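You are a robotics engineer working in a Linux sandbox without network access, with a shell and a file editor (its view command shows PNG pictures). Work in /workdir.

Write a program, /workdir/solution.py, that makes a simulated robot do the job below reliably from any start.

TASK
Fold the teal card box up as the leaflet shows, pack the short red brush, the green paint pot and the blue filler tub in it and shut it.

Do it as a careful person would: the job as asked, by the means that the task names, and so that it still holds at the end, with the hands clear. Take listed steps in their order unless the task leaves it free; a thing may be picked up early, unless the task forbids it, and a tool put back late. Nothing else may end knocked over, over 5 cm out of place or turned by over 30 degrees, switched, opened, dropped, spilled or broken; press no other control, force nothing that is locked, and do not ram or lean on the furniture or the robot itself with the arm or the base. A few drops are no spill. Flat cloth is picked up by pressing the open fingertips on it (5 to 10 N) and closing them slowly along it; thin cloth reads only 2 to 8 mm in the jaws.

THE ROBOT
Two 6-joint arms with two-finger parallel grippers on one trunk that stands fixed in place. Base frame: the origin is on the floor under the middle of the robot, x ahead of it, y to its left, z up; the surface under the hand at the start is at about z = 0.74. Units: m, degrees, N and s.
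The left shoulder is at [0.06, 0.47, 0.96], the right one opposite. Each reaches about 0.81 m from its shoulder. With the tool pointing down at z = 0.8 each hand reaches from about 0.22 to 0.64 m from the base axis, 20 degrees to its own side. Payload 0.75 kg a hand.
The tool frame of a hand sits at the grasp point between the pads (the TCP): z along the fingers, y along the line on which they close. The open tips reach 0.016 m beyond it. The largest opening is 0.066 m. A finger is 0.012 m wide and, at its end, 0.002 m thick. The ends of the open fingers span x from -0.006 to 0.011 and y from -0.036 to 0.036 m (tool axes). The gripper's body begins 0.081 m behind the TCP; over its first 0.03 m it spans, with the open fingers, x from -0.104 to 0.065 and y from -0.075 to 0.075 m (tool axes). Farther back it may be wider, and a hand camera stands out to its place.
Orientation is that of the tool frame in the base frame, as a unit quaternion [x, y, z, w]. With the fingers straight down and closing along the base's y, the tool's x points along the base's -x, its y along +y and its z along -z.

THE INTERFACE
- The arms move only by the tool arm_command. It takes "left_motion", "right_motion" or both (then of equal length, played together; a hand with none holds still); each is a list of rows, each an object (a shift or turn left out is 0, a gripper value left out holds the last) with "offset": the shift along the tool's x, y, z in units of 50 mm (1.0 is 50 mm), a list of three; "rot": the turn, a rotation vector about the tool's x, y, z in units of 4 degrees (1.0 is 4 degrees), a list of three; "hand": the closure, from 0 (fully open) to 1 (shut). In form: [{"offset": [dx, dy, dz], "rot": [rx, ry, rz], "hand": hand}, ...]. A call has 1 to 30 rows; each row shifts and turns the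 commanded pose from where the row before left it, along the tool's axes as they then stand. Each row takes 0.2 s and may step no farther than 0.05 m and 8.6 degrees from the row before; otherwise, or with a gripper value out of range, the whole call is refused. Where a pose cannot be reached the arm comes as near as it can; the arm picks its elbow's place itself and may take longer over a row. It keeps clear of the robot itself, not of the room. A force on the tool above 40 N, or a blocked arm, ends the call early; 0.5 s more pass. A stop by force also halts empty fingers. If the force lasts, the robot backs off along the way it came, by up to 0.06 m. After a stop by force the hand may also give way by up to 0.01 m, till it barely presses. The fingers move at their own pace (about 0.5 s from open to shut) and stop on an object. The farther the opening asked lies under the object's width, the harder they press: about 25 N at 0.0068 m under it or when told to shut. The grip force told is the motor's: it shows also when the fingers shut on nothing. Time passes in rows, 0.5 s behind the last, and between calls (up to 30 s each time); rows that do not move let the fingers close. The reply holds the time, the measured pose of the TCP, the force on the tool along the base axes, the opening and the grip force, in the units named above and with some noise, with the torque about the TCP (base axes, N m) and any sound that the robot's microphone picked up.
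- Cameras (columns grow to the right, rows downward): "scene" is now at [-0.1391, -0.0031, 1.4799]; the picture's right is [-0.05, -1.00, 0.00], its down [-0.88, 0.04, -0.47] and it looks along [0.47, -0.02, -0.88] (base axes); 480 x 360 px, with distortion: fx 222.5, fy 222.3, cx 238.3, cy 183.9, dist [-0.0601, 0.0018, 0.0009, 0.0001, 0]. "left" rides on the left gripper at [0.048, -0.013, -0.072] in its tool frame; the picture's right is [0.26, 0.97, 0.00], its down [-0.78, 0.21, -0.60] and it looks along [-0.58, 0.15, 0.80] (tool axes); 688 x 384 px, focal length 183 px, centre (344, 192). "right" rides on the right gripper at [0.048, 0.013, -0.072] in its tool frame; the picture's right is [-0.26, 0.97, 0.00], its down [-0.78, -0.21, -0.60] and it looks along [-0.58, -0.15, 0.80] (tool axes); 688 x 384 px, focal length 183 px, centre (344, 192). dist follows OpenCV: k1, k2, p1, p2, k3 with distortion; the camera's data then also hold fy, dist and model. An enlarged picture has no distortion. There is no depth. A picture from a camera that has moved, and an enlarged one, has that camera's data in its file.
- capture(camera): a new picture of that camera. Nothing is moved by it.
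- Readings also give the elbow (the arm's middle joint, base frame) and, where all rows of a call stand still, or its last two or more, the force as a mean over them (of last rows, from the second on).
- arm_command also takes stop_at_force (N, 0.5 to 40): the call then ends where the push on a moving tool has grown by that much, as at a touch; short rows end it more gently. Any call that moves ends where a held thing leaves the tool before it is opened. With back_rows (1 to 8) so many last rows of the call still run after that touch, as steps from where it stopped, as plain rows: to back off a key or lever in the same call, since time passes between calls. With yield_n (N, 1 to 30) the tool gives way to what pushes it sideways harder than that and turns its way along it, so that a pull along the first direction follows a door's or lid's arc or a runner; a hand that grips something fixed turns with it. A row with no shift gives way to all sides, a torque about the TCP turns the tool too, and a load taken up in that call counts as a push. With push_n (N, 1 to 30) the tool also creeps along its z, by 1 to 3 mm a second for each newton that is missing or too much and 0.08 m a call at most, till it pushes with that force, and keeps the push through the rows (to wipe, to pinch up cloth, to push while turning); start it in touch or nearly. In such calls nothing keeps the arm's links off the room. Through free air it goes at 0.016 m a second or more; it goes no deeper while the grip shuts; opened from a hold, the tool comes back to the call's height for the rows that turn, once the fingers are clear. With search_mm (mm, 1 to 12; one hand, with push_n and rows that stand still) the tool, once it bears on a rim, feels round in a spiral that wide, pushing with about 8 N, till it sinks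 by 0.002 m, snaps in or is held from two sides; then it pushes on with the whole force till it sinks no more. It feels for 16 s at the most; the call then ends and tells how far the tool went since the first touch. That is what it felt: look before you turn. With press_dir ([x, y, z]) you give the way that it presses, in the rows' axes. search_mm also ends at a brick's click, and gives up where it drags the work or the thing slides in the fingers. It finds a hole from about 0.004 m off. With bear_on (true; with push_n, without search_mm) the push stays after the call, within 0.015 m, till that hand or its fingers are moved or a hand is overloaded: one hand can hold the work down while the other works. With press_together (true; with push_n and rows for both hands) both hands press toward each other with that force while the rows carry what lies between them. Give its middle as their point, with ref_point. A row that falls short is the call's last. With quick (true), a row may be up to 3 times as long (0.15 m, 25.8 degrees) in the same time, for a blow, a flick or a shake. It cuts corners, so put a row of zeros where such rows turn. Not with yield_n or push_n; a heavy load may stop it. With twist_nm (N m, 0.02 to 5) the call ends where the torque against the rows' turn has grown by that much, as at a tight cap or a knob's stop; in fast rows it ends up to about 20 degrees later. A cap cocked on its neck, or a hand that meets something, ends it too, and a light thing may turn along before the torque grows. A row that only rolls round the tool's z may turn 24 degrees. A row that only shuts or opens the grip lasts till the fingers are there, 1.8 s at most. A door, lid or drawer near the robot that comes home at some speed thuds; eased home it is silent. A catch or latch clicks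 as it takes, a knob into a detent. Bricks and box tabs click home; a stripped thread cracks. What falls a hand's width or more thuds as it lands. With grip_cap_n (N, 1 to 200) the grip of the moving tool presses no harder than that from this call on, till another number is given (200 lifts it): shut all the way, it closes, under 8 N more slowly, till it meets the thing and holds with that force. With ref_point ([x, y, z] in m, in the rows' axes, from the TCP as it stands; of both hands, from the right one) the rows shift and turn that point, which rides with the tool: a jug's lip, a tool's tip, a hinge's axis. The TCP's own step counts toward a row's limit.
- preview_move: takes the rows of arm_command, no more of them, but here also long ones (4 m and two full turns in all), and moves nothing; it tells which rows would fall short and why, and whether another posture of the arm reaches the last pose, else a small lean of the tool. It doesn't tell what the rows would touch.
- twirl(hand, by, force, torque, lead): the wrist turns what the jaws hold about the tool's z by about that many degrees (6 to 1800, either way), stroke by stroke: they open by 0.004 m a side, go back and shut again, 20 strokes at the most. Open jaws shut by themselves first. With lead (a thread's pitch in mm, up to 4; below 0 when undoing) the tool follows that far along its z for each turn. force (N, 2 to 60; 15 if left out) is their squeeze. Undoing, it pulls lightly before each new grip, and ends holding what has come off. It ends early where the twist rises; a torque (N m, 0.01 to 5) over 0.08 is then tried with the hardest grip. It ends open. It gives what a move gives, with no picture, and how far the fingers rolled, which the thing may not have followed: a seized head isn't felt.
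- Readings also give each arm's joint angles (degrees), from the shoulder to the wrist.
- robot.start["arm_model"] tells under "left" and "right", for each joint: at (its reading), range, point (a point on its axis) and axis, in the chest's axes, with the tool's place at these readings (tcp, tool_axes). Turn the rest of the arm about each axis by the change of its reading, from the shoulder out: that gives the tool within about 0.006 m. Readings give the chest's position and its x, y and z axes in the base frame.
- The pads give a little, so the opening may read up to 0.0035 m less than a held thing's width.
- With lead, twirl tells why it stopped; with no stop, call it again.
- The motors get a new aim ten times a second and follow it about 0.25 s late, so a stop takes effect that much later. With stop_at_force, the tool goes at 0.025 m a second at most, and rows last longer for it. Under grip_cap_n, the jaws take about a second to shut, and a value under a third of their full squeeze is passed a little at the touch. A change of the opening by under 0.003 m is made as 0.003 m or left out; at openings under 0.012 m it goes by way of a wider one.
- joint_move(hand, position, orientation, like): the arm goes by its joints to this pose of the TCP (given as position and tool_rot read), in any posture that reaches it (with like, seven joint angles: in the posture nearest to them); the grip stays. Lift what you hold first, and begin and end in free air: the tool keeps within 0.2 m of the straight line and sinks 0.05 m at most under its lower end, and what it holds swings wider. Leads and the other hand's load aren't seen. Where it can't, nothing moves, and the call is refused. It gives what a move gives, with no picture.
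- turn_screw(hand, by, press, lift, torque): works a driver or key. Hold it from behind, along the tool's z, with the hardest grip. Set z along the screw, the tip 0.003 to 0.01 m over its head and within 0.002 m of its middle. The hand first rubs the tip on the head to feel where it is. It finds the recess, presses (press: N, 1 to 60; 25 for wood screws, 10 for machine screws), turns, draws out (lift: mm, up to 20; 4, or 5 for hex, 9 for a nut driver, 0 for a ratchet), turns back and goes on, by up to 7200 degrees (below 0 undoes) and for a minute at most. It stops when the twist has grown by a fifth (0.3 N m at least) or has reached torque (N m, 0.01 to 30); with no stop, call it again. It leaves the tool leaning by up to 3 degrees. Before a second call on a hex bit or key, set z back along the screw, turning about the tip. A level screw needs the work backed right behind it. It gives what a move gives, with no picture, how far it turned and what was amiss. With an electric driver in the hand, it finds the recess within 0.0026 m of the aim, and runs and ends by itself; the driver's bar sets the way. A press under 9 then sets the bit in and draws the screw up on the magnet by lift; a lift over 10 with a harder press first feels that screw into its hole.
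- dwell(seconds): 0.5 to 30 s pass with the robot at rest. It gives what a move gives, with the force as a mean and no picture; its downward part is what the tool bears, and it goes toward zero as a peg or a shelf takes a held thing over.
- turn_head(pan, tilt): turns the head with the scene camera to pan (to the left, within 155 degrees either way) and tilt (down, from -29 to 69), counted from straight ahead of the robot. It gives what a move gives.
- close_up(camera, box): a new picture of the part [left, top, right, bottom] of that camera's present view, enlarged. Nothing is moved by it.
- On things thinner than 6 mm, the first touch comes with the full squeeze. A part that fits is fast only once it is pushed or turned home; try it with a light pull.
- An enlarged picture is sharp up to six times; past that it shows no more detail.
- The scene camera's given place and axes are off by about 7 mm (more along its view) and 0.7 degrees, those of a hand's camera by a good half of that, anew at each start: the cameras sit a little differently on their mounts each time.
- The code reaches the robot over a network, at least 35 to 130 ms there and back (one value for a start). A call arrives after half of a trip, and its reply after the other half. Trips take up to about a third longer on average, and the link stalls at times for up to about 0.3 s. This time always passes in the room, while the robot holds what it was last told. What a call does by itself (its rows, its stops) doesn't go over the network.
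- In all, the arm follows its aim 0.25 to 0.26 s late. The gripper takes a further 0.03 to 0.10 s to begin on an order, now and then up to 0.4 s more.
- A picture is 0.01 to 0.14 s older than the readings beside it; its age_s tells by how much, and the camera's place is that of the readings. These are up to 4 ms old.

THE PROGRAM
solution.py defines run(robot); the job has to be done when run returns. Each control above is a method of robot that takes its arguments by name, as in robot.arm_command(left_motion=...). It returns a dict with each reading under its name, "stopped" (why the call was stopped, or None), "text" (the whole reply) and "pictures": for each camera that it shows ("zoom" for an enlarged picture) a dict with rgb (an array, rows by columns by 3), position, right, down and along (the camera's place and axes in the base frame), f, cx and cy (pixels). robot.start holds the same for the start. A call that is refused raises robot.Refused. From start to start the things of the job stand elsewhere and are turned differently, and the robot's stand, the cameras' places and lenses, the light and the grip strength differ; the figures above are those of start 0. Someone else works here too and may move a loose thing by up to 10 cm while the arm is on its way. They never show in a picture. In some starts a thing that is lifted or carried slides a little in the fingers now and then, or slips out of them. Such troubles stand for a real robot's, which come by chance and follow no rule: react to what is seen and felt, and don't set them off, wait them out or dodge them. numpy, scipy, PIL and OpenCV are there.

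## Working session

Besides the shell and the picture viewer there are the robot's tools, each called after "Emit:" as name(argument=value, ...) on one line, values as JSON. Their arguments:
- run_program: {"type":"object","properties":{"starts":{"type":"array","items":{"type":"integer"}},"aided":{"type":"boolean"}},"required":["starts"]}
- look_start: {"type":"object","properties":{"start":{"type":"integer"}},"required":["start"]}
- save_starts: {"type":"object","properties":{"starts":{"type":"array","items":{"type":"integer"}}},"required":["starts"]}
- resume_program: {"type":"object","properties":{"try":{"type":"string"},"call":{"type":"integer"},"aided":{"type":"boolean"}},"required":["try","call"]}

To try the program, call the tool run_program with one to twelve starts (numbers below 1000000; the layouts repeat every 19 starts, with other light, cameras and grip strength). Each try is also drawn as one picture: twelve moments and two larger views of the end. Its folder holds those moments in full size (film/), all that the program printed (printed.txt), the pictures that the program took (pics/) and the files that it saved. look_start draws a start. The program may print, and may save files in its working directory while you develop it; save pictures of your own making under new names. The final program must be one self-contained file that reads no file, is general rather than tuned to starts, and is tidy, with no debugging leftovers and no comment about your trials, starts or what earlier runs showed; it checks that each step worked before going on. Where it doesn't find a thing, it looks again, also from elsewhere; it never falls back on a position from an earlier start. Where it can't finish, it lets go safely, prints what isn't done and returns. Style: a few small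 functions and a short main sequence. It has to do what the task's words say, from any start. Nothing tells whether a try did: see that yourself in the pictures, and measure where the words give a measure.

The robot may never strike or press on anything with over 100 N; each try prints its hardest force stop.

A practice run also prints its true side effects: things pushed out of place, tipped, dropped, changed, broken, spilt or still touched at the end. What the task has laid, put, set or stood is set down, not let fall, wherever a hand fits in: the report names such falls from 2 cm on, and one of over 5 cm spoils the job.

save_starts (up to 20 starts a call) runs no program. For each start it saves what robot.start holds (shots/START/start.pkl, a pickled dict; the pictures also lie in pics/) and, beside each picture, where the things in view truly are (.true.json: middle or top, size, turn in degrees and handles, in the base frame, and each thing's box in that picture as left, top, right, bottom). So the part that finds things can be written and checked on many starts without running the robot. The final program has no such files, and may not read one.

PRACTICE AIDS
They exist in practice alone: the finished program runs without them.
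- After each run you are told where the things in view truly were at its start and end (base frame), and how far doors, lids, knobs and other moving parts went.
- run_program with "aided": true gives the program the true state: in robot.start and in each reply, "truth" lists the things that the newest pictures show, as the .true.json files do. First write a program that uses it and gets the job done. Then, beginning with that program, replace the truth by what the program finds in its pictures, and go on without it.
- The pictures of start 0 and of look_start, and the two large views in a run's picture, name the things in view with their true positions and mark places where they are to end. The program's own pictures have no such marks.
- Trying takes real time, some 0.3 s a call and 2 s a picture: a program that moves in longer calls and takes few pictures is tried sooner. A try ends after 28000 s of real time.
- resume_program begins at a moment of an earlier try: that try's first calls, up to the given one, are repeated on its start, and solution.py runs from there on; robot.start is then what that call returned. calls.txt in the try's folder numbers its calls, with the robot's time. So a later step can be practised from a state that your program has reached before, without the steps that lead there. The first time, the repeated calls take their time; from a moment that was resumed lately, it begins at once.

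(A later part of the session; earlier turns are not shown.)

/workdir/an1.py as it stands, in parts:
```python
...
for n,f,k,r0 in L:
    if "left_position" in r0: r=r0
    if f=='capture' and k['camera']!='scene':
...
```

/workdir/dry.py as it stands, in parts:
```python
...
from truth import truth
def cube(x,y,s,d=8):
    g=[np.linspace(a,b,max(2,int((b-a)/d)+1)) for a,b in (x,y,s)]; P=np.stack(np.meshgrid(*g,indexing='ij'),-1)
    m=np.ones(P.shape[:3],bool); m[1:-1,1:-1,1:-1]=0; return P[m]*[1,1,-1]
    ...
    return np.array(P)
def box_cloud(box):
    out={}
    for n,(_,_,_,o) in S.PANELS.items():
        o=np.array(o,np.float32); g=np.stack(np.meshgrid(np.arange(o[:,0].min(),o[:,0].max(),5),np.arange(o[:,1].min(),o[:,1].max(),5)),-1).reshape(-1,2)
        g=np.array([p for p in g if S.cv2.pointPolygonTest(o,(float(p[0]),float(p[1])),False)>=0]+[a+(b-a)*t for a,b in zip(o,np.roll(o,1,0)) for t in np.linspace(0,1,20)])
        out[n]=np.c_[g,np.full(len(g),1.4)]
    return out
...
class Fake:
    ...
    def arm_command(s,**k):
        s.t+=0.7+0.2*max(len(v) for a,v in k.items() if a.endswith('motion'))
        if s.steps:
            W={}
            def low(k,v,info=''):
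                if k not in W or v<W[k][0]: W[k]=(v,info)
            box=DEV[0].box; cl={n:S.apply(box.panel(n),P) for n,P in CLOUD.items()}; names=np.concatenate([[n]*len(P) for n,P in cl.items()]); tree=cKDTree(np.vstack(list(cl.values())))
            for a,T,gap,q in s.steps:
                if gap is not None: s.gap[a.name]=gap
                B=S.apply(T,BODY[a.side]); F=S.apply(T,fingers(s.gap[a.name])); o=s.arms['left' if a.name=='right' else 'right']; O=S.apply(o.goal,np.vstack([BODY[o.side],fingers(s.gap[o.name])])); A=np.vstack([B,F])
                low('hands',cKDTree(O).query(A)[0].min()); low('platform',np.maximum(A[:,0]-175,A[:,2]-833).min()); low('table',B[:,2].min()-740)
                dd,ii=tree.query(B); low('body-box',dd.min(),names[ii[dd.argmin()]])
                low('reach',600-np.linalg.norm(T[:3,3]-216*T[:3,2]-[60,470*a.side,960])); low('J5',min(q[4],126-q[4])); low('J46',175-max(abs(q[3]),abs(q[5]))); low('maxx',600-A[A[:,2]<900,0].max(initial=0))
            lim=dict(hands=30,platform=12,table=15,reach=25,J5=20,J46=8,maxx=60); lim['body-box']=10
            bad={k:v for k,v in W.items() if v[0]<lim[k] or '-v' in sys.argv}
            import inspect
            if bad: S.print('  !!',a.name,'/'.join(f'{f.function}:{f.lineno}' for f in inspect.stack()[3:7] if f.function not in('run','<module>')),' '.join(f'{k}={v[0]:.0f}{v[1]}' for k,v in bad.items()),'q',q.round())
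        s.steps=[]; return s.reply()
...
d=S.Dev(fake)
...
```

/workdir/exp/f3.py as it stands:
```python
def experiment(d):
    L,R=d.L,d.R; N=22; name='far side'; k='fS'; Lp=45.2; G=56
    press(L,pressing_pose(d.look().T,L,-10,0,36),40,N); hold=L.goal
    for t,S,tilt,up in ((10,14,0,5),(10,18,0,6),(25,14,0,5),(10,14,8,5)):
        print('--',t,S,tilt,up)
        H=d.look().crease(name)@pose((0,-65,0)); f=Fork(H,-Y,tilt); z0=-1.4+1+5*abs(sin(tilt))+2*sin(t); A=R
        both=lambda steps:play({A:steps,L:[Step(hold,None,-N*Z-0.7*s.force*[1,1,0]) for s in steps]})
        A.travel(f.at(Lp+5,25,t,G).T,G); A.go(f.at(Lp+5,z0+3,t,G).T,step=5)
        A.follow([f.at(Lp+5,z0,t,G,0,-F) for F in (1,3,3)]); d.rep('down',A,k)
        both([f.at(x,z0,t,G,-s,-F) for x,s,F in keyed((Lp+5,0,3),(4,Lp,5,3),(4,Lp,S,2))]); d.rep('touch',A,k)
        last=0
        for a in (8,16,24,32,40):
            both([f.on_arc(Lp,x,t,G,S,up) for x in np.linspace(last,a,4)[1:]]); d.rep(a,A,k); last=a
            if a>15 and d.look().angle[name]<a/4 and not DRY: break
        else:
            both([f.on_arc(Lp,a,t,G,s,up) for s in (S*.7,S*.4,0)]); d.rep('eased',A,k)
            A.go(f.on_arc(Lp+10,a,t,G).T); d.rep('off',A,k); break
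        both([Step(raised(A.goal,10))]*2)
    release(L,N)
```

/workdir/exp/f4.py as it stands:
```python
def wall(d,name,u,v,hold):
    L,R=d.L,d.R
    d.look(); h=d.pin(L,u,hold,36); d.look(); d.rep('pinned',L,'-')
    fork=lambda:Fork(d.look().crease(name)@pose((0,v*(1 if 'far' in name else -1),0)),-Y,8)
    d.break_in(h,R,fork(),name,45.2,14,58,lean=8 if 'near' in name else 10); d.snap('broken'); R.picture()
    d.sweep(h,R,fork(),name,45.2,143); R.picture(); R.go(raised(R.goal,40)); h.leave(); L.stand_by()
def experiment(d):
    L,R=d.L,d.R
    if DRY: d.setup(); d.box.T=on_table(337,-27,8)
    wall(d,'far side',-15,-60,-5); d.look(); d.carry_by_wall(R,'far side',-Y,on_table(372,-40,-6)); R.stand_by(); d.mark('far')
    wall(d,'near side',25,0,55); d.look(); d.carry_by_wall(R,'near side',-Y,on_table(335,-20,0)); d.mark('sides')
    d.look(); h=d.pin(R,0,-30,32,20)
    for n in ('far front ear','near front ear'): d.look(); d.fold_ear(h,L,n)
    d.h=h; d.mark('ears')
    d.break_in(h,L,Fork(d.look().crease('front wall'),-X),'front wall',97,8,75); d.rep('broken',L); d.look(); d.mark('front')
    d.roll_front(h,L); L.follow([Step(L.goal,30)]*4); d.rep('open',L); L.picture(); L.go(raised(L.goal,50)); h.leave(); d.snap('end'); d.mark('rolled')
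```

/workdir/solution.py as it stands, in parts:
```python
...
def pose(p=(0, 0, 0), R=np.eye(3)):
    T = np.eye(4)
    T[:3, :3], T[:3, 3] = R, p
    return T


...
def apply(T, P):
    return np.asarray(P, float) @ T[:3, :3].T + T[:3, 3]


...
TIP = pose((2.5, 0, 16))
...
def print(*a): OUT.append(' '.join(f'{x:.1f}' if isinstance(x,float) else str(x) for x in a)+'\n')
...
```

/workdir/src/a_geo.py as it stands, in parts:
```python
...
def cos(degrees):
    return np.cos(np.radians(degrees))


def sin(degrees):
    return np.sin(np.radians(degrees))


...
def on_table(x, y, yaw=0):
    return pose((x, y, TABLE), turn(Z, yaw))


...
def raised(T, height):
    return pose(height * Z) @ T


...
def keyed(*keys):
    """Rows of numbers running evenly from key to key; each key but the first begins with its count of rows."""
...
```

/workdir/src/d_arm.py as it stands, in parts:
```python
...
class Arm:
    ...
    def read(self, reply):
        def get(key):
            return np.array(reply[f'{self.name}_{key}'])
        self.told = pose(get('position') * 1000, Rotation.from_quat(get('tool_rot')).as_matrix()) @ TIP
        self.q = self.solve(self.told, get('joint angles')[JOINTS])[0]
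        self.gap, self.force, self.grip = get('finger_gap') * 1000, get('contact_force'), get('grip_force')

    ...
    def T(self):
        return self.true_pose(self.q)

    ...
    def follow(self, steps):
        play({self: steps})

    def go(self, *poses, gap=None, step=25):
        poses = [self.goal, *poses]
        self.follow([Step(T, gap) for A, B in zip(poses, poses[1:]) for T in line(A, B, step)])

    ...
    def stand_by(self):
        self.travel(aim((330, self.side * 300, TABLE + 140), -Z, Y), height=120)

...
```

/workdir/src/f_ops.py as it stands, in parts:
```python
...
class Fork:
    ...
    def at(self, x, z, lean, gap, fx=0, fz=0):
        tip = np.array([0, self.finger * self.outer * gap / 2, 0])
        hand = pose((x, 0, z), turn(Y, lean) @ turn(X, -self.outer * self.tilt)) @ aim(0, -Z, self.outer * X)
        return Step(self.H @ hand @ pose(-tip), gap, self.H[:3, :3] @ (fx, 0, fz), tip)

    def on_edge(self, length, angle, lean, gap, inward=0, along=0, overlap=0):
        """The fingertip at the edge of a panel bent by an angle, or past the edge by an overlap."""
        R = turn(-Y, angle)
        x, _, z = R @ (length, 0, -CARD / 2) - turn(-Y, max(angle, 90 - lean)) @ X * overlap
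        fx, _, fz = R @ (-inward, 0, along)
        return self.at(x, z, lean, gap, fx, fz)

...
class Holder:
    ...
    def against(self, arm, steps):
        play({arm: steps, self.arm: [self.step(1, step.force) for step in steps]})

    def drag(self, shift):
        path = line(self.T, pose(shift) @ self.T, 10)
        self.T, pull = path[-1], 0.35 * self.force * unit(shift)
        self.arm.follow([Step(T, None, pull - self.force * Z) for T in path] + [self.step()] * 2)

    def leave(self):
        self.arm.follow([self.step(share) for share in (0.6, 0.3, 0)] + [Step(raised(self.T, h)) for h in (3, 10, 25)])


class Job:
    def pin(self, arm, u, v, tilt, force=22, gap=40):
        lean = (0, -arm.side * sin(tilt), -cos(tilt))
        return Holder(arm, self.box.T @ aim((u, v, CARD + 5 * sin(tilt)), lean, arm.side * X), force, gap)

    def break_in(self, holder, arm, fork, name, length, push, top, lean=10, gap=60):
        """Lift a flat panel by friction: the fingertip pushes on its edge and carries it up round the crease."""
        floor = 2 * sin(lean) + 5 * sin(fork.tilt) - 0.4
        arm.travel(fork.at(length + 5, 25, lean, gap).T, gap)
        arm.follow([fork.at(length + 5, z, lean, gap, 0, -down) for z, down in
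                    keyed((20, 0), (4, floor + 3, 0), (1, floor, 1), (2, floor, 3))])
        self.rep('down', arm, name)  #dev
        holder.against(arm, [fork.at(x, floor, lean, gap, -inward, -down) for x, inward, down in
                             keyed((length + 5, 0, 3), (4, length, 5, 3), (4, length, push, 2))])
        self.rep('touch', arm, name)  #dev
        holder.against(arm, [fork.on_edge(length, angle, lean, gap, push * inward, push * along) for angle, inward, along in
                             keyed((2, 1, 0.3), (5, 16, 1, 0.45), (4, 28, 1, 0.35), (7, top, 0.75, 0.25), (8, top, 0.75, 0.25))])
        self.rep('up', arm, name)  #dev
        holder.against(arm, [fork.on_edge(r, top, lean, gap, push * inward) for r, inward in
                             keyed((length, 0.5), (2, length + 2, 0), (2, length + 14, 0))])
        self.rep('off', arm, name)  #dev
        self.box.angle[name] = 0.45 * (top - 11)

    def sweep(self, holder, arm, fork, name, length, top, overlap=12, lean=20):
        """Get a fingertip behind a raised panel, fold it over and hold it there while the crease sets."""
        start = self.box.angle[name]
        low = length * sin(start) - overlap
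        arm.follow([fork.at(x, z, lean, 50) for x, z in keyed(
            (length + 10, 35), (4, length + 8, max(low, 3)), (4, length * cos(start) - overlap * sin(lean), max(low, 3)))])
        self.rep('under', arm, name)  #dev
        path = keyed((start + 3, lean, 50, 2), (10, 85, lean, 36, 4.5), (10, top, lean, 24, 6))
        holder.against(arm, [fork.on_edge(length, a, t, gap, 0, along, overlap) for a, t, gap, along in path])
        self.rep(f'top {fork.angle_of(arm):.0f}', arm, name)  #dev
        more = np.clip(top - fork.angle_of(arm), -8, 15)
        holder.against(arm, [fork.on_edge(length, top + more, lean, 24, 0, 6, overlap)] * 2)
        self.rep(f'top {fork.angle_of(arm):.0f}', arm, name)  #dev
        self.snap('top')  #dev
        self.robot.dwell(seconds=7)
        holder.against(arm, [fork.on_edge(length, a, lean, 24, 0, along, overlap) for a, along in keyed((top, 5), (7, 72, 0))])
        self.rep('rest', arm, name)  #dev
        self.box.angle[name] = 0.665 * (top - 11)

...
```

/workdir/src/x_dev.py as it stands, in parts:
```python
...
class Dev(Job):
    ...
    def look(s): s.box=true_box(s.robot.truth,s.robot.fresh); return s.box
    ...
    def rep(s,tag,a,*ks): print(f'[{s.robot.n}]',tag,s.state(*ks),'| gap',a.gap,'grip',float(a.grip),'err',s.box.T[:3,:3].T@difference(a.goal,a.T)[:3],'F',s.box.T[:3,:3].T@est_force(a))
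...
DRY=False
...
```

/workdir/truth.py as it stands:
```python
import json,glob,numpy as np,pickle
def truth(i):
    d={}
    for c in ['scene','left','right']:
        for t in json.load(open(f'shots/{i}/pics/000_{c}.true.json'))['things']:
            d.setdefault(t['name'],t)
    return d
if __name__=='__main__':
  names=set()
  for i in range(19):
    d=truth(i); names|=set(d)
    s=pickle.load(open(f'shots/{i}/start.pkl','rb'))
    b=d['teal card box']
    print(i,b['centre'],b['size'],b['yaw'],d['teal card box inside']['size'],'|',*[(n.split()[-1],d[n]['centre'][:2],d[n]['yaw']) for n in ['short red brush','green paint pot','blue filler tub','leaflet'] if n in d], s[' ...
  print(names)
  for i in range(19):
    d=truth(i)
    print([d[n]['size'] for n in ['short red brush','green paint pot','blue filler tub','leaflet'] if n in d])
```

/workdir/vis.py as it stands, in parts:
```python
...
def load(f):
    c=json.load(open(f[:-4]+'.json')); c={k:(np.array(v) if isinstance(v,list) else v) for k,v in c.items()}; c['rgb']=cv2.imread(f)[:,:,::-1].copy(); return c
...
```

```bash
cd /workdir && python3 - <<'E'
s=open('exp/f4.py').read()
s=s.replace("fork=lambda:Fork","fork=lambda tilt=8:Fork").replace("-Y,8)","-Y,tilt)").replace("d.sweep(h,R,fork()","d.sweep(h,R,fork(16)").replace("hold,36","hold,33")
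s=s.replace("    wall(d,'far side'","    h=d.pin(R,0,-40,20,12,50); h.drag(on_table(322,-70)[:3,3]-d.look().T[:3,3]); h.leave(); R.stand_by(); d.rep('dragged',R,'-')\n    if DRY: d.box.T=on_table(322,-70,8)\n    wall(d,'far side'").replace("on_table(372,-40,-6)","on_table(372,-70,-6)")
open('exp/f4.py','w').write(s)
E
sed -i 's/inspect.stack()\[3:7\] if f.function not in(/inspect.stack()[3:7] if f.function not in("follow","against","experiment",/' dry.py; ./mk f4; ./dry.py 0
```

```text
  !! right travel:374/setup:675 J5=20 q [ 47.  18. 117.  42.  20.  60.]
  !! right travel:374/setup:675 J5=20 q [48. 44. 68. 18. 83. 23.]
[0. 0. 0. 0. 0. 0. 0. 0. 0. 0. 0. 0.]
[0. 0. 0. 0. 0. 0. 0. 0. 0. 0. 0. 0.]
  !! left break_in:521/wall:698 hands=28 q [ 62.  47.  83.  31.  22. -46.]
  !! left break_in:524/wall:698 hands=28 q [ 62.  47.  83.  31.  22. -46.]
  !! right sweep:533/wall:699 maxx=36 q [ 34.  54.  63.  24.  75. -70.]
  !! left sweep:537/wall:699 maxx=54 q [ 62.  47.  83.  31.  22. -46.]
== mark far t 119.6
  !! right break_in:515/wall:698 platform=-0 q [ 66.  34. 102.  -9.  34. -12.]
  !! left break_in:518/wall:698 platform=-0 q [ 46.  51.  74.  41.  39. -78.]
  !! left break_in:521/wall:698 platform=3 q [ 46.  51.  74.  41.  39. -78.]
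  !! right sweep:533/wall:699 platform=-23 q [ 70.  31. 112. -43.  22.  21.]
  !! left sweep:537/wall:699 platform=-11 q [ 46.  51.  74.  41.  39. -78.]
  !! left sweep:544/wall:699 platform=6 q [ 46.  51.  74.  41.  39. -78.]
== mark sides t 177.4
  !! left travel:374/fold_ear:573 J5=18 q [  62.   23.  124.   32.   18. -148.]
  !! left fold_ear:574 J5=18 q [  58.   33.  104.   23.   28. -140.]
== mark ears t 223.9
== mark front t 242.8
  !! right roll_front:600 hands=28 q [ 48.  37. 105.  58.  24. -93.]
  !! right roll_front:600 hands=22 q [ 48.  37. 105.  58.  24. -93.]
  !! right roll_front:600 hands=25 q [ 48.  37. 105.  58.  24. -93.]
  !! left roll_front:603 hands=28 q [56. 42. 82.  0. 55. 56.]
  !! left  hands=28 q [56. 42. 82.  0. 55. 56.]
  !! left go:364 hands=12 q [56. 37. 81.  0. 62. 56.]
  !! right leave:503 hands=12 q [ 48.  33. 105.  53.  26. -87.]
== mark rolled t 264.9
 time 265
```

```bash
cd /workdir && python3 - <<'E'
s=open('src/f_ops.py').read()
a=s.index("    def sweep("); b=s.index("        self.rep(f'top")
s=s[:a]+'''    def sweep(self, holder, arm, fork, name, length, top, overlap=12, lean=20):
        """Get a fingertip behind a raised panel, fold it over and hold it there while the crease sets."""
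        start = self.box.angle[name]
        low = max(length * sin(start) - overlap, 3)
        arm.follow([fork.at(x, z, 8, 60) for x, z in keyed(
            (length * cos(start) + 8, 35), (4, length * cos(start) + 8, low), (2, length * cos(start), low))])
        self.rep('under', arm, name)  #dev
        path = keyed((start, 8, 60, 3, 0), (2, start + 6, 8, 60, 4, 2.5), (6, 55, 10, 50, 2, 4), (5, 85, 14, 36, 0, 4.5),
                     (10, top, lean, 24, 0, 6))
        holder.against(arm, [fork.on_edge(length, *key, overlap) for key in path])
'''+s[b:]
s=s.replace("lean=10, gap=60","lean=8, gap=62")
open('src/f_ops.py','w').write(s)
s=open('exp/f4.py').read()
s=s.replace(",lean=8 if 'near' in name else 10","").replace("on_table(372,-70,-6)","on_table(380,-70,-6)").replace("d.pin(R,0,-30,32,20)","d.pin(R,0,-42,30,20)").replace("L.go(raised(L.goal,50)); h.leave()","h.leave(); R.stand_by(); L.go(raised(L.goal,50))").replace("fork(16)","fork(16 if 'far' in name else 8)")
open('exp/f4.py','w').write(s)
E
./mk f4; ./dry.py 0 | tail -n +5; ./mk f4 018 square
```

```text
  !! left break_in:521/wall:699 hands=25 q [ 62.  47.  83.  31.  22. -46.]
  !! left break_in:524/wall:699 hands=25 q [ 62.  47.  83.  31.  22. -46.]
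  !! right carry_by_wall:558 maxx=56 q [ 44.  56.  53.  -0.  72. -40.]
  !! right go:364/carry_by_wall:559 maxx=56 q [ 44.  52.  50.  -0.  77. -40.]
  !! right travel:374/stand_by:385 reach=24 q [ 32.   2. 121.   0.  57.  32.]
== mark far t 119.8
  !! right break_in:515/wall:699 platform=7 q [ 65.  34. 101.  -9.  34. -13.]
  !! left break_in:518/wall:699 platform=7 q [ 46.  52.  72.  40.  40. -78.]
  !! right sweep:533/wall:700 platform=7 q [ 64.  34. 101.  -8.  35. -14.]
  !! left sweep:538/wall:700 hands=29 q [ 46.  52.  72.  40.  40. -78.]
  !! left sweep:541/wall:700 hands=30 q [ 46.  52.  72.  40.  40. -78.]
  !! left sweep:545/wall:700 hands=30 q [ 46.  52.  72.  40.  40. -78.]
== mark sides t 177.6
  !! left travel:374/fold_ear:574 J5=18 q [  62.   23.  124.   32.   18. -148.]
  !! left fold_ear:575 J5=18 q [  58.   33.  104.   23.   28. -140.]
== mark ears t 224.1
== mark front t 243.9
  !! right roll_front:601 hands=27 q [ 48.  36. 106.  54.  25. -90.]
  !! right roll_front:601 hands=28 q [ 48.  36. 106.  54.  25. -90.]
== mark rolled t 270.9
 time 271
018_start0 call 56
```

Emit:
resume_program(try="018_start0", call=56, aided=true)

```text
start 0: the program ran to its end; ended at 354 s after 97 calls; force stops 0; side effects: none; picture: runs/020_start0/film.png
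truly, at the start (base frame, m): teal card box middle [0.324, -0.05, 0.741], turned -160.0 degrees; short red brush middle [0.38, 0.311, 0.748], turned -38.0 degrees; teal card box inside top [0.325, -0.051, 0.743], turned -160.0 degrees; green paint pot middle [0.413, 0.16, 0.757], turned 0.0 degrees; blue filler tub middle [0.491, 0.271, 0.754], turned 42.0 degrees; teal card box left front ear middle [0.388, 0.093, 0.742], turned to -0.0 degrees (shut 90.0, open 0.0); teal card box inner wall middle [0.269, 0.101, 0.742], turned to -0.0 degrees (shut 90.0, open 0.0); teal card box wall top middle [0.278, 0.077, 0.742], turned to -0.0 degrees (shut 90.0, open 0.0); teal card box right side middle [0.222, -0.087, 0.741], turned to 0.0 degrees (shut 90.0, open 0.0); leaflet middle [0.644, 0.089, 0.873], turned -90.0 degrees; teal card box front wall middle [0.287, 0.053, 0.742], turned to 0.0 degrees (shut 90.0, open 0.0); teal card box back wall middle [0.362, -0.152, 0.741], turned to 0.0 degrees (shut 90.0, open 0.0); teal card box right front ear middle [0.183, 0.018, 0.742], turned to 0.0 degrees (shut 90.0, open 0.0); teal card box right back ear middle [0.259, -0.189, 0.741], turned to 0.0 degrees (shut 90.0, open 0.0); teal card box left side middle [0.427, -0.012, 0.741], turned to 0.0 degrees (shut 90.0, open 0.0); teal card box left back ear middle [0.464, -0.114, 0.742], turned to 0.0 degrees (shut 90.0, open 0.0)
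truly, at the end (base frame, m): teal card box middle [0.323, -0.015, 0.741], turned -176.0 degrees; short red brush middle [0.38, 0.311, 0.748], turned -38.0 degrees; teal card box inside top [0.323, -0.016, 0.743], turned -176.0 degrees; green paint pot middle [0.289, 0.22, 0.757], turned 1.0 degrees; blue filler tub middle [0.491, 0.271, 0.754], turned 42.0 degrees; teal card box front wall middle [0.315, 0.094, 0.742], turned to 0.3 degrees (shut 90.0, open 0.0); teal card box left front ear middle [0.4, 0.103, 0.764], turned to 4.7 degrees (shut 90.0, open 0.0); teal card box wall top middle [0.313, 0.12, 0.742], turned to 0.4 degrees (shut 90.0, open 0.0); teal card box lid flap middle [0.346, -0.327, 0.742], turned to 0.1 degrees (shut 90.0, open 0.0); teal card box right front ear middle [0.222, 0.09, 0.764], turned to -9.7 degrees (shut 90.0, open 0.0); teal card box inner wall middle [0.311, 0.146, 0.743], turned to 1.3 degrees (shut 90.0, open 0.0); teal card box left side middle [0.411, -0.008, 0.764], turned to 85.7 degrees (shut 90.0, open 0.0); teal card box lid middle [0.339, -0.227, 0.742], turned to -0.0 degrees (shut 90.0, open 0.0); teal card box right side middle [0.235, -0.021, 0.764], turned to 85.1 degrees (shut 90.0, open 0.0); teal card box right lid wing middle [0.24, -0.238, 0.742], turned to 0.2 degrees (shut 90.0, open 0.0); teal card box left lid wing middle [0.438, -0.223, 0.742], turned to 0.2 degrees (shut 90.0, open 0.0)
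truly, parts that move: teal card box left front ear turns from 90 (shut) to 0 (open) degrees: -0 at the start, -26.1 to 21 on the way, 4.7 at the end; teal card box inner wall turns from 90 (shut) to 0 (open) degrees: -0 at the start, -0 to 2.5 on the way, 1.3 at the end; teal card box wall top turns from 90 (shut) to 0 (open) degrees: -0 at the start, -0 to 1.9 on the way, 0.4 at the end; teal card box right side turns from 90 (shut) to 0 (open) degrees: 0 at the start, 0 to 144.4 on the way, 85.1 at the end; teal card box front wall turns from 90 (shut) to 0 (open) degrees: 0 at the start, -5.5 to 0.3 on the way, 0.3 at the end; teal card box back wall turns from 90 (shut) to 0 (open) degrees: 0 at the start, -0.3 to 1.4 on the way, 0 at the end; teal card box right front ear turns from 90 (shut) to 0 (open) degrees: 0 at the start, -23.3 to 0.3 on the way, -9.7 at the end; teal card box right back ear turns from 90 (shut) to 0 (open) degrees: 0 at the start, -23.3 to 0.5 on the way, -9.7 at the end
```

```bash
cd /workdir && ./o
```

```text
[61] dragged box [325.4 -67.    0.1] [ 0.1 -0.   9. ]  | gap 50.0 grip 0.1 err [-0.9 -1.3 -0.3] F [ 2.3  1.5 -1.9]
[63] pinned box [325.3 -67.2   0.1] [0.1 0.  9. ]  | gap 39.8 grip 0.1 err [-1.2 -1.1  1. ] F [  0.4  -0.1 -23. ]
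[65] down box [325.3 -67.2   0.1] [0.1 0.  9. ] fS=0 | gap 61.4 grip 0.0 err [-2.1  0.5 -0.1] F [-1.8 -1.9  1. ]
[66] touch box [325.3 -67.2   0.1] [0.1 0.  9. ] fS=0 | gap 64.3 grip 6.0 err [-2.2  1.4  0.5] F [-16.   -2.3   0.6]
[67] up box [324.2 -68.2   0. ] [0.1 0.1 8. ] fS=52 | gap 63.9 grip 3.9 err [-0.7 -1.1 -1. ] F [-11.3  -1.9  -4.4]
[68] off box [324.1 -68.2   0.1] [0.1 0.1 8. ] fS=24 | gap 62.3 grip 0.1 err [ 1.5 -0.3  2.7] F [ 1.   1.2 -2.7]
[71] under box [324.1 -68.2   0.1] [0.1 0.1 8. ] fS=24 | gap 59.2 grip 0.2 err [-0.7  0.6 -0.9] F [-3.  -2.6  3.7]
[72] top 135 box [324.  -68.2   0. ] [0.1 0.1 8. ] fS=138 | gap 24.8 grip 1.2 err [2.9 0.8 3.2] F [-1.4  2.5 -8.3]
[73] top 139 box [324.  -68.2   0.1] [0.1 0.1 8. ] fS=142 | gap 24.1 grip 0.0 err [4.3 1.  4.9] F [-2.7  1.2 -8.6]
[76] rest box [324.  -68.2   0.1] [0.1 0.1 8. ] fS=86 | gap 24.5 grip 0.0 err [ 0.3 -2.3  0.2] F [-0.3  0.3 -0.2]
[82] gripped box [322.7 -69.1   0.1] [0.1 0.1 8.2] fS=89 | gap 2.0 grip 24.3 err [-3.3  2.5 -2.1] F [-3.8 -3.9  8.3]
== MARK far call 86 t 199.5
[88] pinned box [382.2 -73.8   0.1] [ 0.1  0.1 -6.1]  | gap 39.6 grip 0.2 err [ 2.7 -2.   2.4] F [  0.5  -0.9 -19.7]
[90] down box [382.1 -73.8   0.1] [ 0.1  0.1 -6.1] nS=0 | gap 61.7 grip 0.0 err [-2.1 -0.1 -0.2] F [-0.6 -3.   0.8]
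[91] touch box [382.1 -73.8   0.1] [ 0.1  0.1 -6.1] nS=0 | gap 65.0 grip 7.8 err [ 2.8 -1.3  0. ] F [13.9  2.5 -5.3]
[92] up box [385.4 -74.2   0. ] [ 0.1 -0.  -3.8] nS=8 | gap 61.9 grip 0.1 err [ 28.3 -14.8  -4.2] F [-1.1 -0.1  1.1]
[93] off box [385.4 -74.2   0. ] [ 0.1 -0.  -3.8] nS=8 | gap 61.9 grip 0.0 err [ 0.  -1.7 -1.2] F [-0.3  1.1 -0.8]
[96] under box [385.4 -74.2   0. ] [ 0.1 -0.  -3.8] nS=8 | gap 59.0 grip 0.4 err [ 0.   0.1 -0.3] F [-0.3 -1.5  2.6]
[97] top 139 box [386.4 -73.7   0. ] [ 0.1 -0.  -3.5] nS=140 | gap 23.6 grip 0.1 err [1.  3.8 3.9] F [ 0.8 -4.8 -4.9]
[98] top 142 box [386.3 -73.7   0.1] [ 0.1 -0.  -3.5] nS=142 | gap 23.9 grip 0.0 err [1.1 3.6 4.4] F [  3.5   0.2 -10.6]
[101] rest box [386.2 -73.6   0.1] [ 0.1 -0.  -3.4] nS=85 | gap 23.8 grip 0.1 err [-0.4  1.3 -0.3] F [-1.3 -2.7 -0.6]
[107] gripped box [383.7 -73.9   0. ] [ 0.1 -0.  -3.3] nS=90 | gap 2.0 grip 24.8 err [-0.3 -1.1 -1.6] F [-0.9 -2.6  4.9]
== MARK sides call 110 t 258.1
[115] top box [332.3 -19.7   1.8] [ 1.2 -0.  -1. ] fS=107 fF=21 | gap 0.0 grip 19.6 err [33.7 23.1  8.1] F [ -1.8 -10.5 -16.4]
[119] rest box [321.9 -14.8   0.1] [0.1 0.  4.3] fS=86 fF=5 | gap 0.0 grip 19.8 err [ 2.7  3.1 -0.7] F [-2.3  1.5  1.2]
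TEXT 120 left hand out of reach, approached as far as the arm can: row 8 (row 8: the arm would meet the robot's body; short by 0.026 m and 1.0 degrees)
[121] top box [322.  -14.9   0. ] [0.1 0.  4.3] nS=85 nF=-10 | gap 0.0 grip 20.1 err [-0.6 -3.  66. ] F [  38.  -126.2 -129.4]
[125] rest box [322.1 -14.9   0. ] [0.1 0.  4.3] nS=85 nF=-10 | gap 0.0 grip 19.3 err [ 3.2 -1.4 66.9] F [  52.1 -144.  -146.2]
== MARK ears call 126 t 305.2
[128] down box [322.1 -14.9   0. ] [0.1 0.  4.3] F=0 | gap 61.6 grip 0.0 err [ 1.8  1.  62.9] F [  52.7  -87.7 -156.2]
[129] touch box [322.1 -14.8   0. ] [0.1 0.  4.3] F=0 | gap 61.6 grip 0.1 err [ -2.4 -14.   69.5] F [  54.5  -98.9 -156.7]
[130] up box [322.2 -14.5   0.1] [0.1 0.  4.3] F=0 | gap 61.6 grip 0.1 err [-3.2 -2.  62.8] F [  44.   -89.1 -112. ]
[131] off box [322.4 -14.5   0.1] [ 0.  -0.   4.3] F=0 | gap 61.6 grip 0.0 err [ 1.6  1.4 64.8] F [  48.5  -92.4 -114.3]
[131] broken box [322.4 -14.5   0.1] [ 0.  -0.   4.3] I=1? fS=86 fF=5 fB=-11 nS=85 nF=-10 nB=-10 | gap 61.6 grip 0.0 err [ 1.6  1.4 64.8] F [  48.5  -92.4 -114.3]
== MARK front call 132 t 324.6
[134] upright box [322.3 -14.5   0.1] [0.1 0.  4.3] I=1 fS=86 fF=5 fB=-11 nS=85 nF=-10 nB=-10 | gap 61.6 grip 0.2 err [-0.1 -3.4 67.9] F [  60.3 -120.9 -123. ]
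[136] roll 45 box [322.3 -14.5   0.1] [0.1 0.  4.3] I=1 fS=86 fF=5 fB=-11 nS=85 nF=-10 nB=-10 | gap 51.5 grip 0.1 err [-4.6 -1.8 63. ] F [  50.9 -111.2 -112.5]
[138] roll 90 box [322.3 -14.5   0.1] [0.1 0.  4.3] I=1 fS=86 fF=5 fB=-11 nS=85 nF=-10 nB=-10 | gap 41.6 grip 0.1 err [ 0.2  3.8 59.3] F [  48.3 -106.7 -113.3]
[140] roll 130 box [322.4 -14.5   0.1] [0.1 0.  4.3] I=1 fS=86 fF=5 fB=-11 nS=85 nF=-10 nB=-10 | gap 34.4 grip 0.0 err [ 0.8  2.9 61.4] F [  43.2  -90.4 -119.5]
[142] roll 160 box [322.4 -14.5   0.1] [0.1 0.  4.3] I=1 fS=86 fF=5 fB=-11 nS=85 nF=-10 nB=-10 | gap 20.3 grip 0.0 err [ 2.9  0.8 65.6] F [  38.1  -72.4 -110.9]
[144] roll 178 box [322.4 -14.5   0.1] [0.1 0.  4.3] I=1 fS=86 fF=5 fB=-11 nS=85 nF=-10 nB=-10 | gap 11.5 grip 0.1 err [ 4.4 -1.6 67.1] F [  37.3  -68.7 -109.8]
[146] squeezed box [322.5 -14.5   0.1] [0.1 0.  4.3] I=1 fS=86 fF=5 fB=-11 nS=85 nF=-10 nB=-10 | gap 0.0 grip 17.4 err [ 4.7 -2.1 67.2] F [  37.2  -68.8 -110.4]
[147] open box [322.5 -14.5   0.1] [0.1 0.  4.3] I=1 fS=86 fF=5 fB=-11 nS=85 nF=-10 nB=-10 | gap 30.1 grip 0.0 err [ 4.4 -1.8 67.5] F [  38.2  -70.5 -112.7]
== MARK rolled call 153 t 354.0
```

```bash
cd /workdir && cat > an11.py <<'E'
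import numpy as np,pickle
from solution import *
from builtins import print
src=open('dry.py').read(); exec(src[src.index('def cube'):src.index('def box_cloud')])
parts={'rail':cube((-25,25),(-75,75),(97,125),3),'cam':cube((15,63),(-38,12),(72,115),3),'br':cube((-107,0),(-25,25),(122,170),3),'motor':cube((-30,30),(-35,35),(125,240),3)}
for run,ns in (('017_start0',(41,42)),('020_start0',(120,))):
    st,log=pickle.load(open(f'runs/{run}/log.pkl','rb'))
    for n,f,k,d in log:
        if n in ns:
            T=pose(np.array(d['left_position'])*1000,Rotation.from_quat(d['left_tool_rot']).as_matrix())@TIP
            print(run,n,T[:3,3],T[:3,2]*100,T[:3,0]*100,d['left_joint angles'],d['left_elbow'])
            for p,P in parts.items():
                A=apply(T,P); c=np.maximum(A[:,0]-175,A[:,2]-833); print('  ',p,c.min().round(),A[c.argmin()])
st,log=pickle.load(open(f'runs/016_start5/log.pkl','rb'))
print(open('exp/e13.py').read()); print(open('runs/016_start5/out.txt').read()[:2500])
E
python3 an11.py
```

```text
017_start0 41 [273.2 -64.6 762.6] [ 17.4 -56.2 -80.8] [ -9.7  80.7 -58.2] [67.0, 40.2, 0.0, 94.8, 20.5, 9.8, -33.3] [0.1527, 0.25, 1.1511]
   rail 2.0 [177.2   7.2 835.1]
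   cam 35.0 [209.9  44.1 815.6]
   br 48.0 [222.8  14.7 880.9]
   motor 35.0 [209.6  39.  865.2]
017_start0 42 [273.4 -67.3 744.6] [ 17.7 -57.2 -80.1] [ -9.3  80.  -59.2] [67.1, 42.9, 0.0, 94.4, 28.8, 7.0, -41.6] [0.1561, 0.2419, 1.139]
   rail 0.0 [175.5  10.8 823.3]
   cam 35.0 [209.9  42.1 796.1]
   br 44.0 [219.4  23.8 876.2]
   motor 31.0 [205.6  49.7 862.7]
020_start0 120 [188.2  84.2 813.8] [  5.1 -34.4 -93.8] [99.7 -4.4  7.1] [69.8, 13.8, 0.0, 123.8, 10.3, 22.8, -122.2] [0.105, 0.349, 1.2369]
   rail 44.0 [163.3 189.  877.4]
   cam 36.0 [202.  143.9 869.4]
   br 79.0 [ 77.  154.3 912.1]
   motor 84.0 [154.2 161.3 916.9]
def experiment(d):
    L,R=d.L,d.R
    for a,y in ((L,420),(R,-480)): a.jump(aim([300,y,950],-Z,Y))
    d.robot.turn_head(pan=0,tilt=58); d.robot.capture(camera='scene')
    d.go(R,aim([330,-250,860],-Z,Y),aim([330,-250,860],-Z,-X),gap=60)
    def probe(T):
        st=inv(R.command@inv(TIP))@T@inv(TIP)
        r=d.robot.r.preview_move(right_motion=[{'offset':list(st[:3,3]/50),'rot':list(rotvec(st[:3,:3])/4)}]); return r['text'].replace('\n',' ')[:200]
    for x in (260,230,200,170,140):
        for z in (745,790): print(x,z,probe(aim([x,-100,z],[0,.2,-1],-X)))
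    d.go(R,aim([330,-150,800],-Z,-X)); R.picture()
    d.go(R,aim([330,-150,800],-Z,unit([-1,-1,0]))); R.picture()
    d.go(R,aim([360,-70,860],[0,.3,-1],Y))
    d.go(L,aim([360,200,900],-Z,Y),aim([360,130,900],-Z,X),gap=60); L.picture()
    d.go(L,aim([380,130,930],[0,-.6,-1],X)); L.picture()
    d.go(R,aim([360,-70,860],[0,.3,-1],-X)); L.picture()

260 745 every row is in reach
260 790 every row is in reach
230 745 right hand would fall short: row 1 (row 1: the arm would meet the robot's body; short by 0.014 m and 1.0 degrees; no clear posture reaches the last pose from here; it does with the tool turned by [-11
230 790 every row is in reach
200 745 right hand would fall short: row 1 (row 1: the arm would meet the robot's body; short by 0.06 m and 3.0 degrees; no clear posture reaches the last pose from here)
200 790 right hand would fall short: row 1 (row 1: the arm would meet the robot's body; short by 0.04 m and 2.0 degrees; no clear posture reaches the last pose from here)
170 745 right hand would fall short: row 1 (row 1: the arm would meet the robot's body; short by 0.093 m and 4.0 degrees; no clear posture reaches the last pose from here)
170 790 right hand would fall short: row 1 (row 1: the arm would meet the robot's body; short by 0.072 m and 3.0 degrees; no clear posture reaches the last pose from here)
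140 745 right hand would fall short: row 1 (row 1: the arm would meet the robot's body; short by 0.122 m and 5.0 degrees; no clear posture reaches the last pose from here)
140 790 right hand would fall short: row 1 (row 1: the arm would meet the robot's body; short by 0.101 m and 5.0 degrees; no clear posture reaches the last pose from here)
```

```bash
cd /workdir && ls && wc -l src/*.py exp/*.py && cat src/a_geo.py src/b_box.py
```

```text
__pycache__
an1.py
an10.py
an11.py
an2.py
an3.py
an4.py
an5.py
an6.py
an7.py
an8.py
an9.py
dev.py
dry.py
exp
geo.py
kin.py
lib.py
mk
mont.py
o
old
pics
rect.py
runs
shots
solution.py
src
srch.py
start0
truth.py
v
vis.py
  106 src/a_geo.py
   57 src/b_box.py
   85 src/c_vis.py
  208 src/d_arm.py
  152 src/f_ops.py
   81 src/x_dev.py
    5 exp/common.py
   37 exp/e1.py
   38 exp/e10.py
   40 exp/e11.py
   41 exp/e12.py
   16 exp/e13.py
   13 exp/e2.py
   18 exp/e3.py
   26 exp/e4.py
   22 exp/e5.py
   33 exp/e6.py
   19 exp/e7.py
   26 exp/e8.py
   41 exp/e9.py
   46 exp/f1.py
   10 exp/f2.py
   19 exp/f3.py
   18 exp/f4.py
   46 exp/t.py
 1203 total
import cv2
import numpy as np
from scipy.ndimage import map_coordinates
from scipy.optimize import least_squares
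from scipy.spatial.transform import Rotation


class Trouble(Exception):
    """A move or a step did not come off."""


# ---------------------------------------------------------------- geometry (mm, degrees)

TABLE = 740.0
X, Y, Z = np.eye(3)


def cos(degrees):
    return np.cos(np.radians(degrees))


def sin(degrees):
    return np.sin(np.radians(degrees))


def unit(v):
    return np.asarray(v, float) / np.linalg.norm(v, axis=-1, keepdims=True)


def heading(v):
    return np.degrees(np.arctan2(v[1], v[0]))


def turn(axis, degrees):
    return Rotation.from_rotvec(np.asarray(axis, float) * np.radians(degrees)).as_matrix()


def rotvec(R):
    return Rotation.from_matrix(R).as_rotvec(degrees=True)


def orthonormal(R):
    U, _, V = np.linalg.svd(R)
    return U @ V


def pose(p=(0, 0, 0), R=np.eye(3)):
    T = np.eye(4)
    T[:3, :3], T[:3, 3] = R, p
    return T


def on_table(x, y, yaw=0):
    return pose((x, y, TABLE), turn(Z, yaw))


def about(point, axis, degrees):
    R = turn(axis, degrees)
    return pose(point - R @ np.asarray(point, float), R)


def aim(p, fingers, closing):
    z = unit(fingers)
    y = unit(closing - z * (z @ closing))
    return pose(p, np.array([np.cross(y, z), y, z]).T)


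def inv(T):
    return pose(-T[:3, :3].T @ T[:3, 3], T[:3, :3].T)


def apply(T, P):
    return np.asarray(P, float) @ T[:3, :3].T + T[:3, 3]


def nudge(x):
    return pose(x[:3], turn(x[3:6], 1))


def raised(T, height):
    return pose(height * Z) @ T


def difference(A, B):
    return np.r_[B[:3, 3] - A[:3, 3], rotvec(B[:3, :3] @ A[:3, :3].T)]


def between(A, B, t):
    d = difference(A, B) * t
    return pose(A[:3, 3] + d[:3], turn(d[3:], 1) @ A[:3, :3])


def line(A, B, step, swing=6):
    d = difference(A, B)
    n = int(max(np.linalg.norm(d[:3]) / step, np.linalg.norm(d[3:]) / swing)) + 1
    return [between(A, B, (i + 1) / n) for i in range(n)]


def keyed(*keys):
    """Rows of numbers running evenly from key to key; each key but the first begins with its count of rows."""
    rows = [np.array(keys[0], float)]
    for count, *key in keys[1:]:
        rows += list(np.linspace(rows[-1], key, count + 1)[1:])
    return rows


# ---------------------------------------------------------------- the box

CARD = 2.8
FAR, NEAR = 'far', 'near'


def panels():
    """Each panel's parent, a point on its crease, the way it extends from there, and its outline in the flat blank."""
    def mirrored(half):
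        return half + [(-u, v) for u, v in half[::-1]]

    table = {
        'base': (None, None, None, mirrored([(86.5, 86.5), (86.5, -86.5)])),
        'front wall': ('base', (0, 86.5), (0, 1), mirrored([(88, 131.8), (88, 86.5)])),
        'wall top': ('front wall', (0, 131.8), (0, 1), mirrored([(84, 138.5), (84, 131.8)])),
        'inner wall': ('wall top', (0, 138.5), (0, 1), mirrored(
            [(29.5, 183.5), (31, 186.5), (63.5, 186.5), (65, 183.5), (81.3, 183.5), (84, 138.5)])),
        'back wall': ('base', (0, -86.5), (0, -1), mirrored([(86, -86.5), (86, -131.4)])),
        'lid': ('back wall', (0, -131.4), (0, -1), mirrored([(82.2, -131.4), (82.2, -295)])),
        'flap': ('lid', (0, -295), (0, -1), mirrored([(77, -295), (65.2, -331.5)]))}
    for where, s in (FAR, 1), (NEAR, -1):
        for name, parent, (u, v), (du, dv), outline in [
                ('side', 'base', (86.5, 0), (1, 0), [(86.5, 85), (131.7, 85), (131.7, -84.5), (86.5, -84.5)]),
                ('front ear', f'{where} side', (86.5, 83.3), (0, 1),
                 [(89.5, 144), (120, 144), (130, 124), (130, 83.3), (89.5, 83.3)]),
                ('back ear', f'{where} side', (86.5, -83), (0, -1),
                 [(89.5, -83), (130, -83), (130, -117), (120, -136), (89.5, -136)]),
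                ('wing', 'lid', (81.9, -213), (1, 0),
                 [(81.9, -138), (95, -143.5), (105, -156), (118.6, -179), (118.6, -274), (81.9, -288)])]:
            table[f'{where} {name}'] = parent, (s * u, v), (s * du, dv), [(s * a, b) for a, b in outline][::s]
    return table


PANELS = panels()


class Box:
    """Where the blank lies and how far each crease is bent."""

    def __init__(self, T):
        self.T, self.angle = T, dict.fromkeys(list(PANELS)[1:], 0.0)

    @staticmethod
    def flat_crease(name):
        _, point, way, _ = PANELS[name]
        return pose((*point, CARD / 2), turn(Z, heading(way)))

    def crease(self, name):
        """Frame on the crease: x toward the unbent panel, z to the inside of the box."""
        return self.panel(PANELS[name][0]) @ self.flat_crease(name)

    def panel(self, name):
        if name == 'base':
            return self.T
        return self.crease(name) @ pose(R=turn(-Y, self.angle[name])) @ inv(self.flat_crease(name))
```

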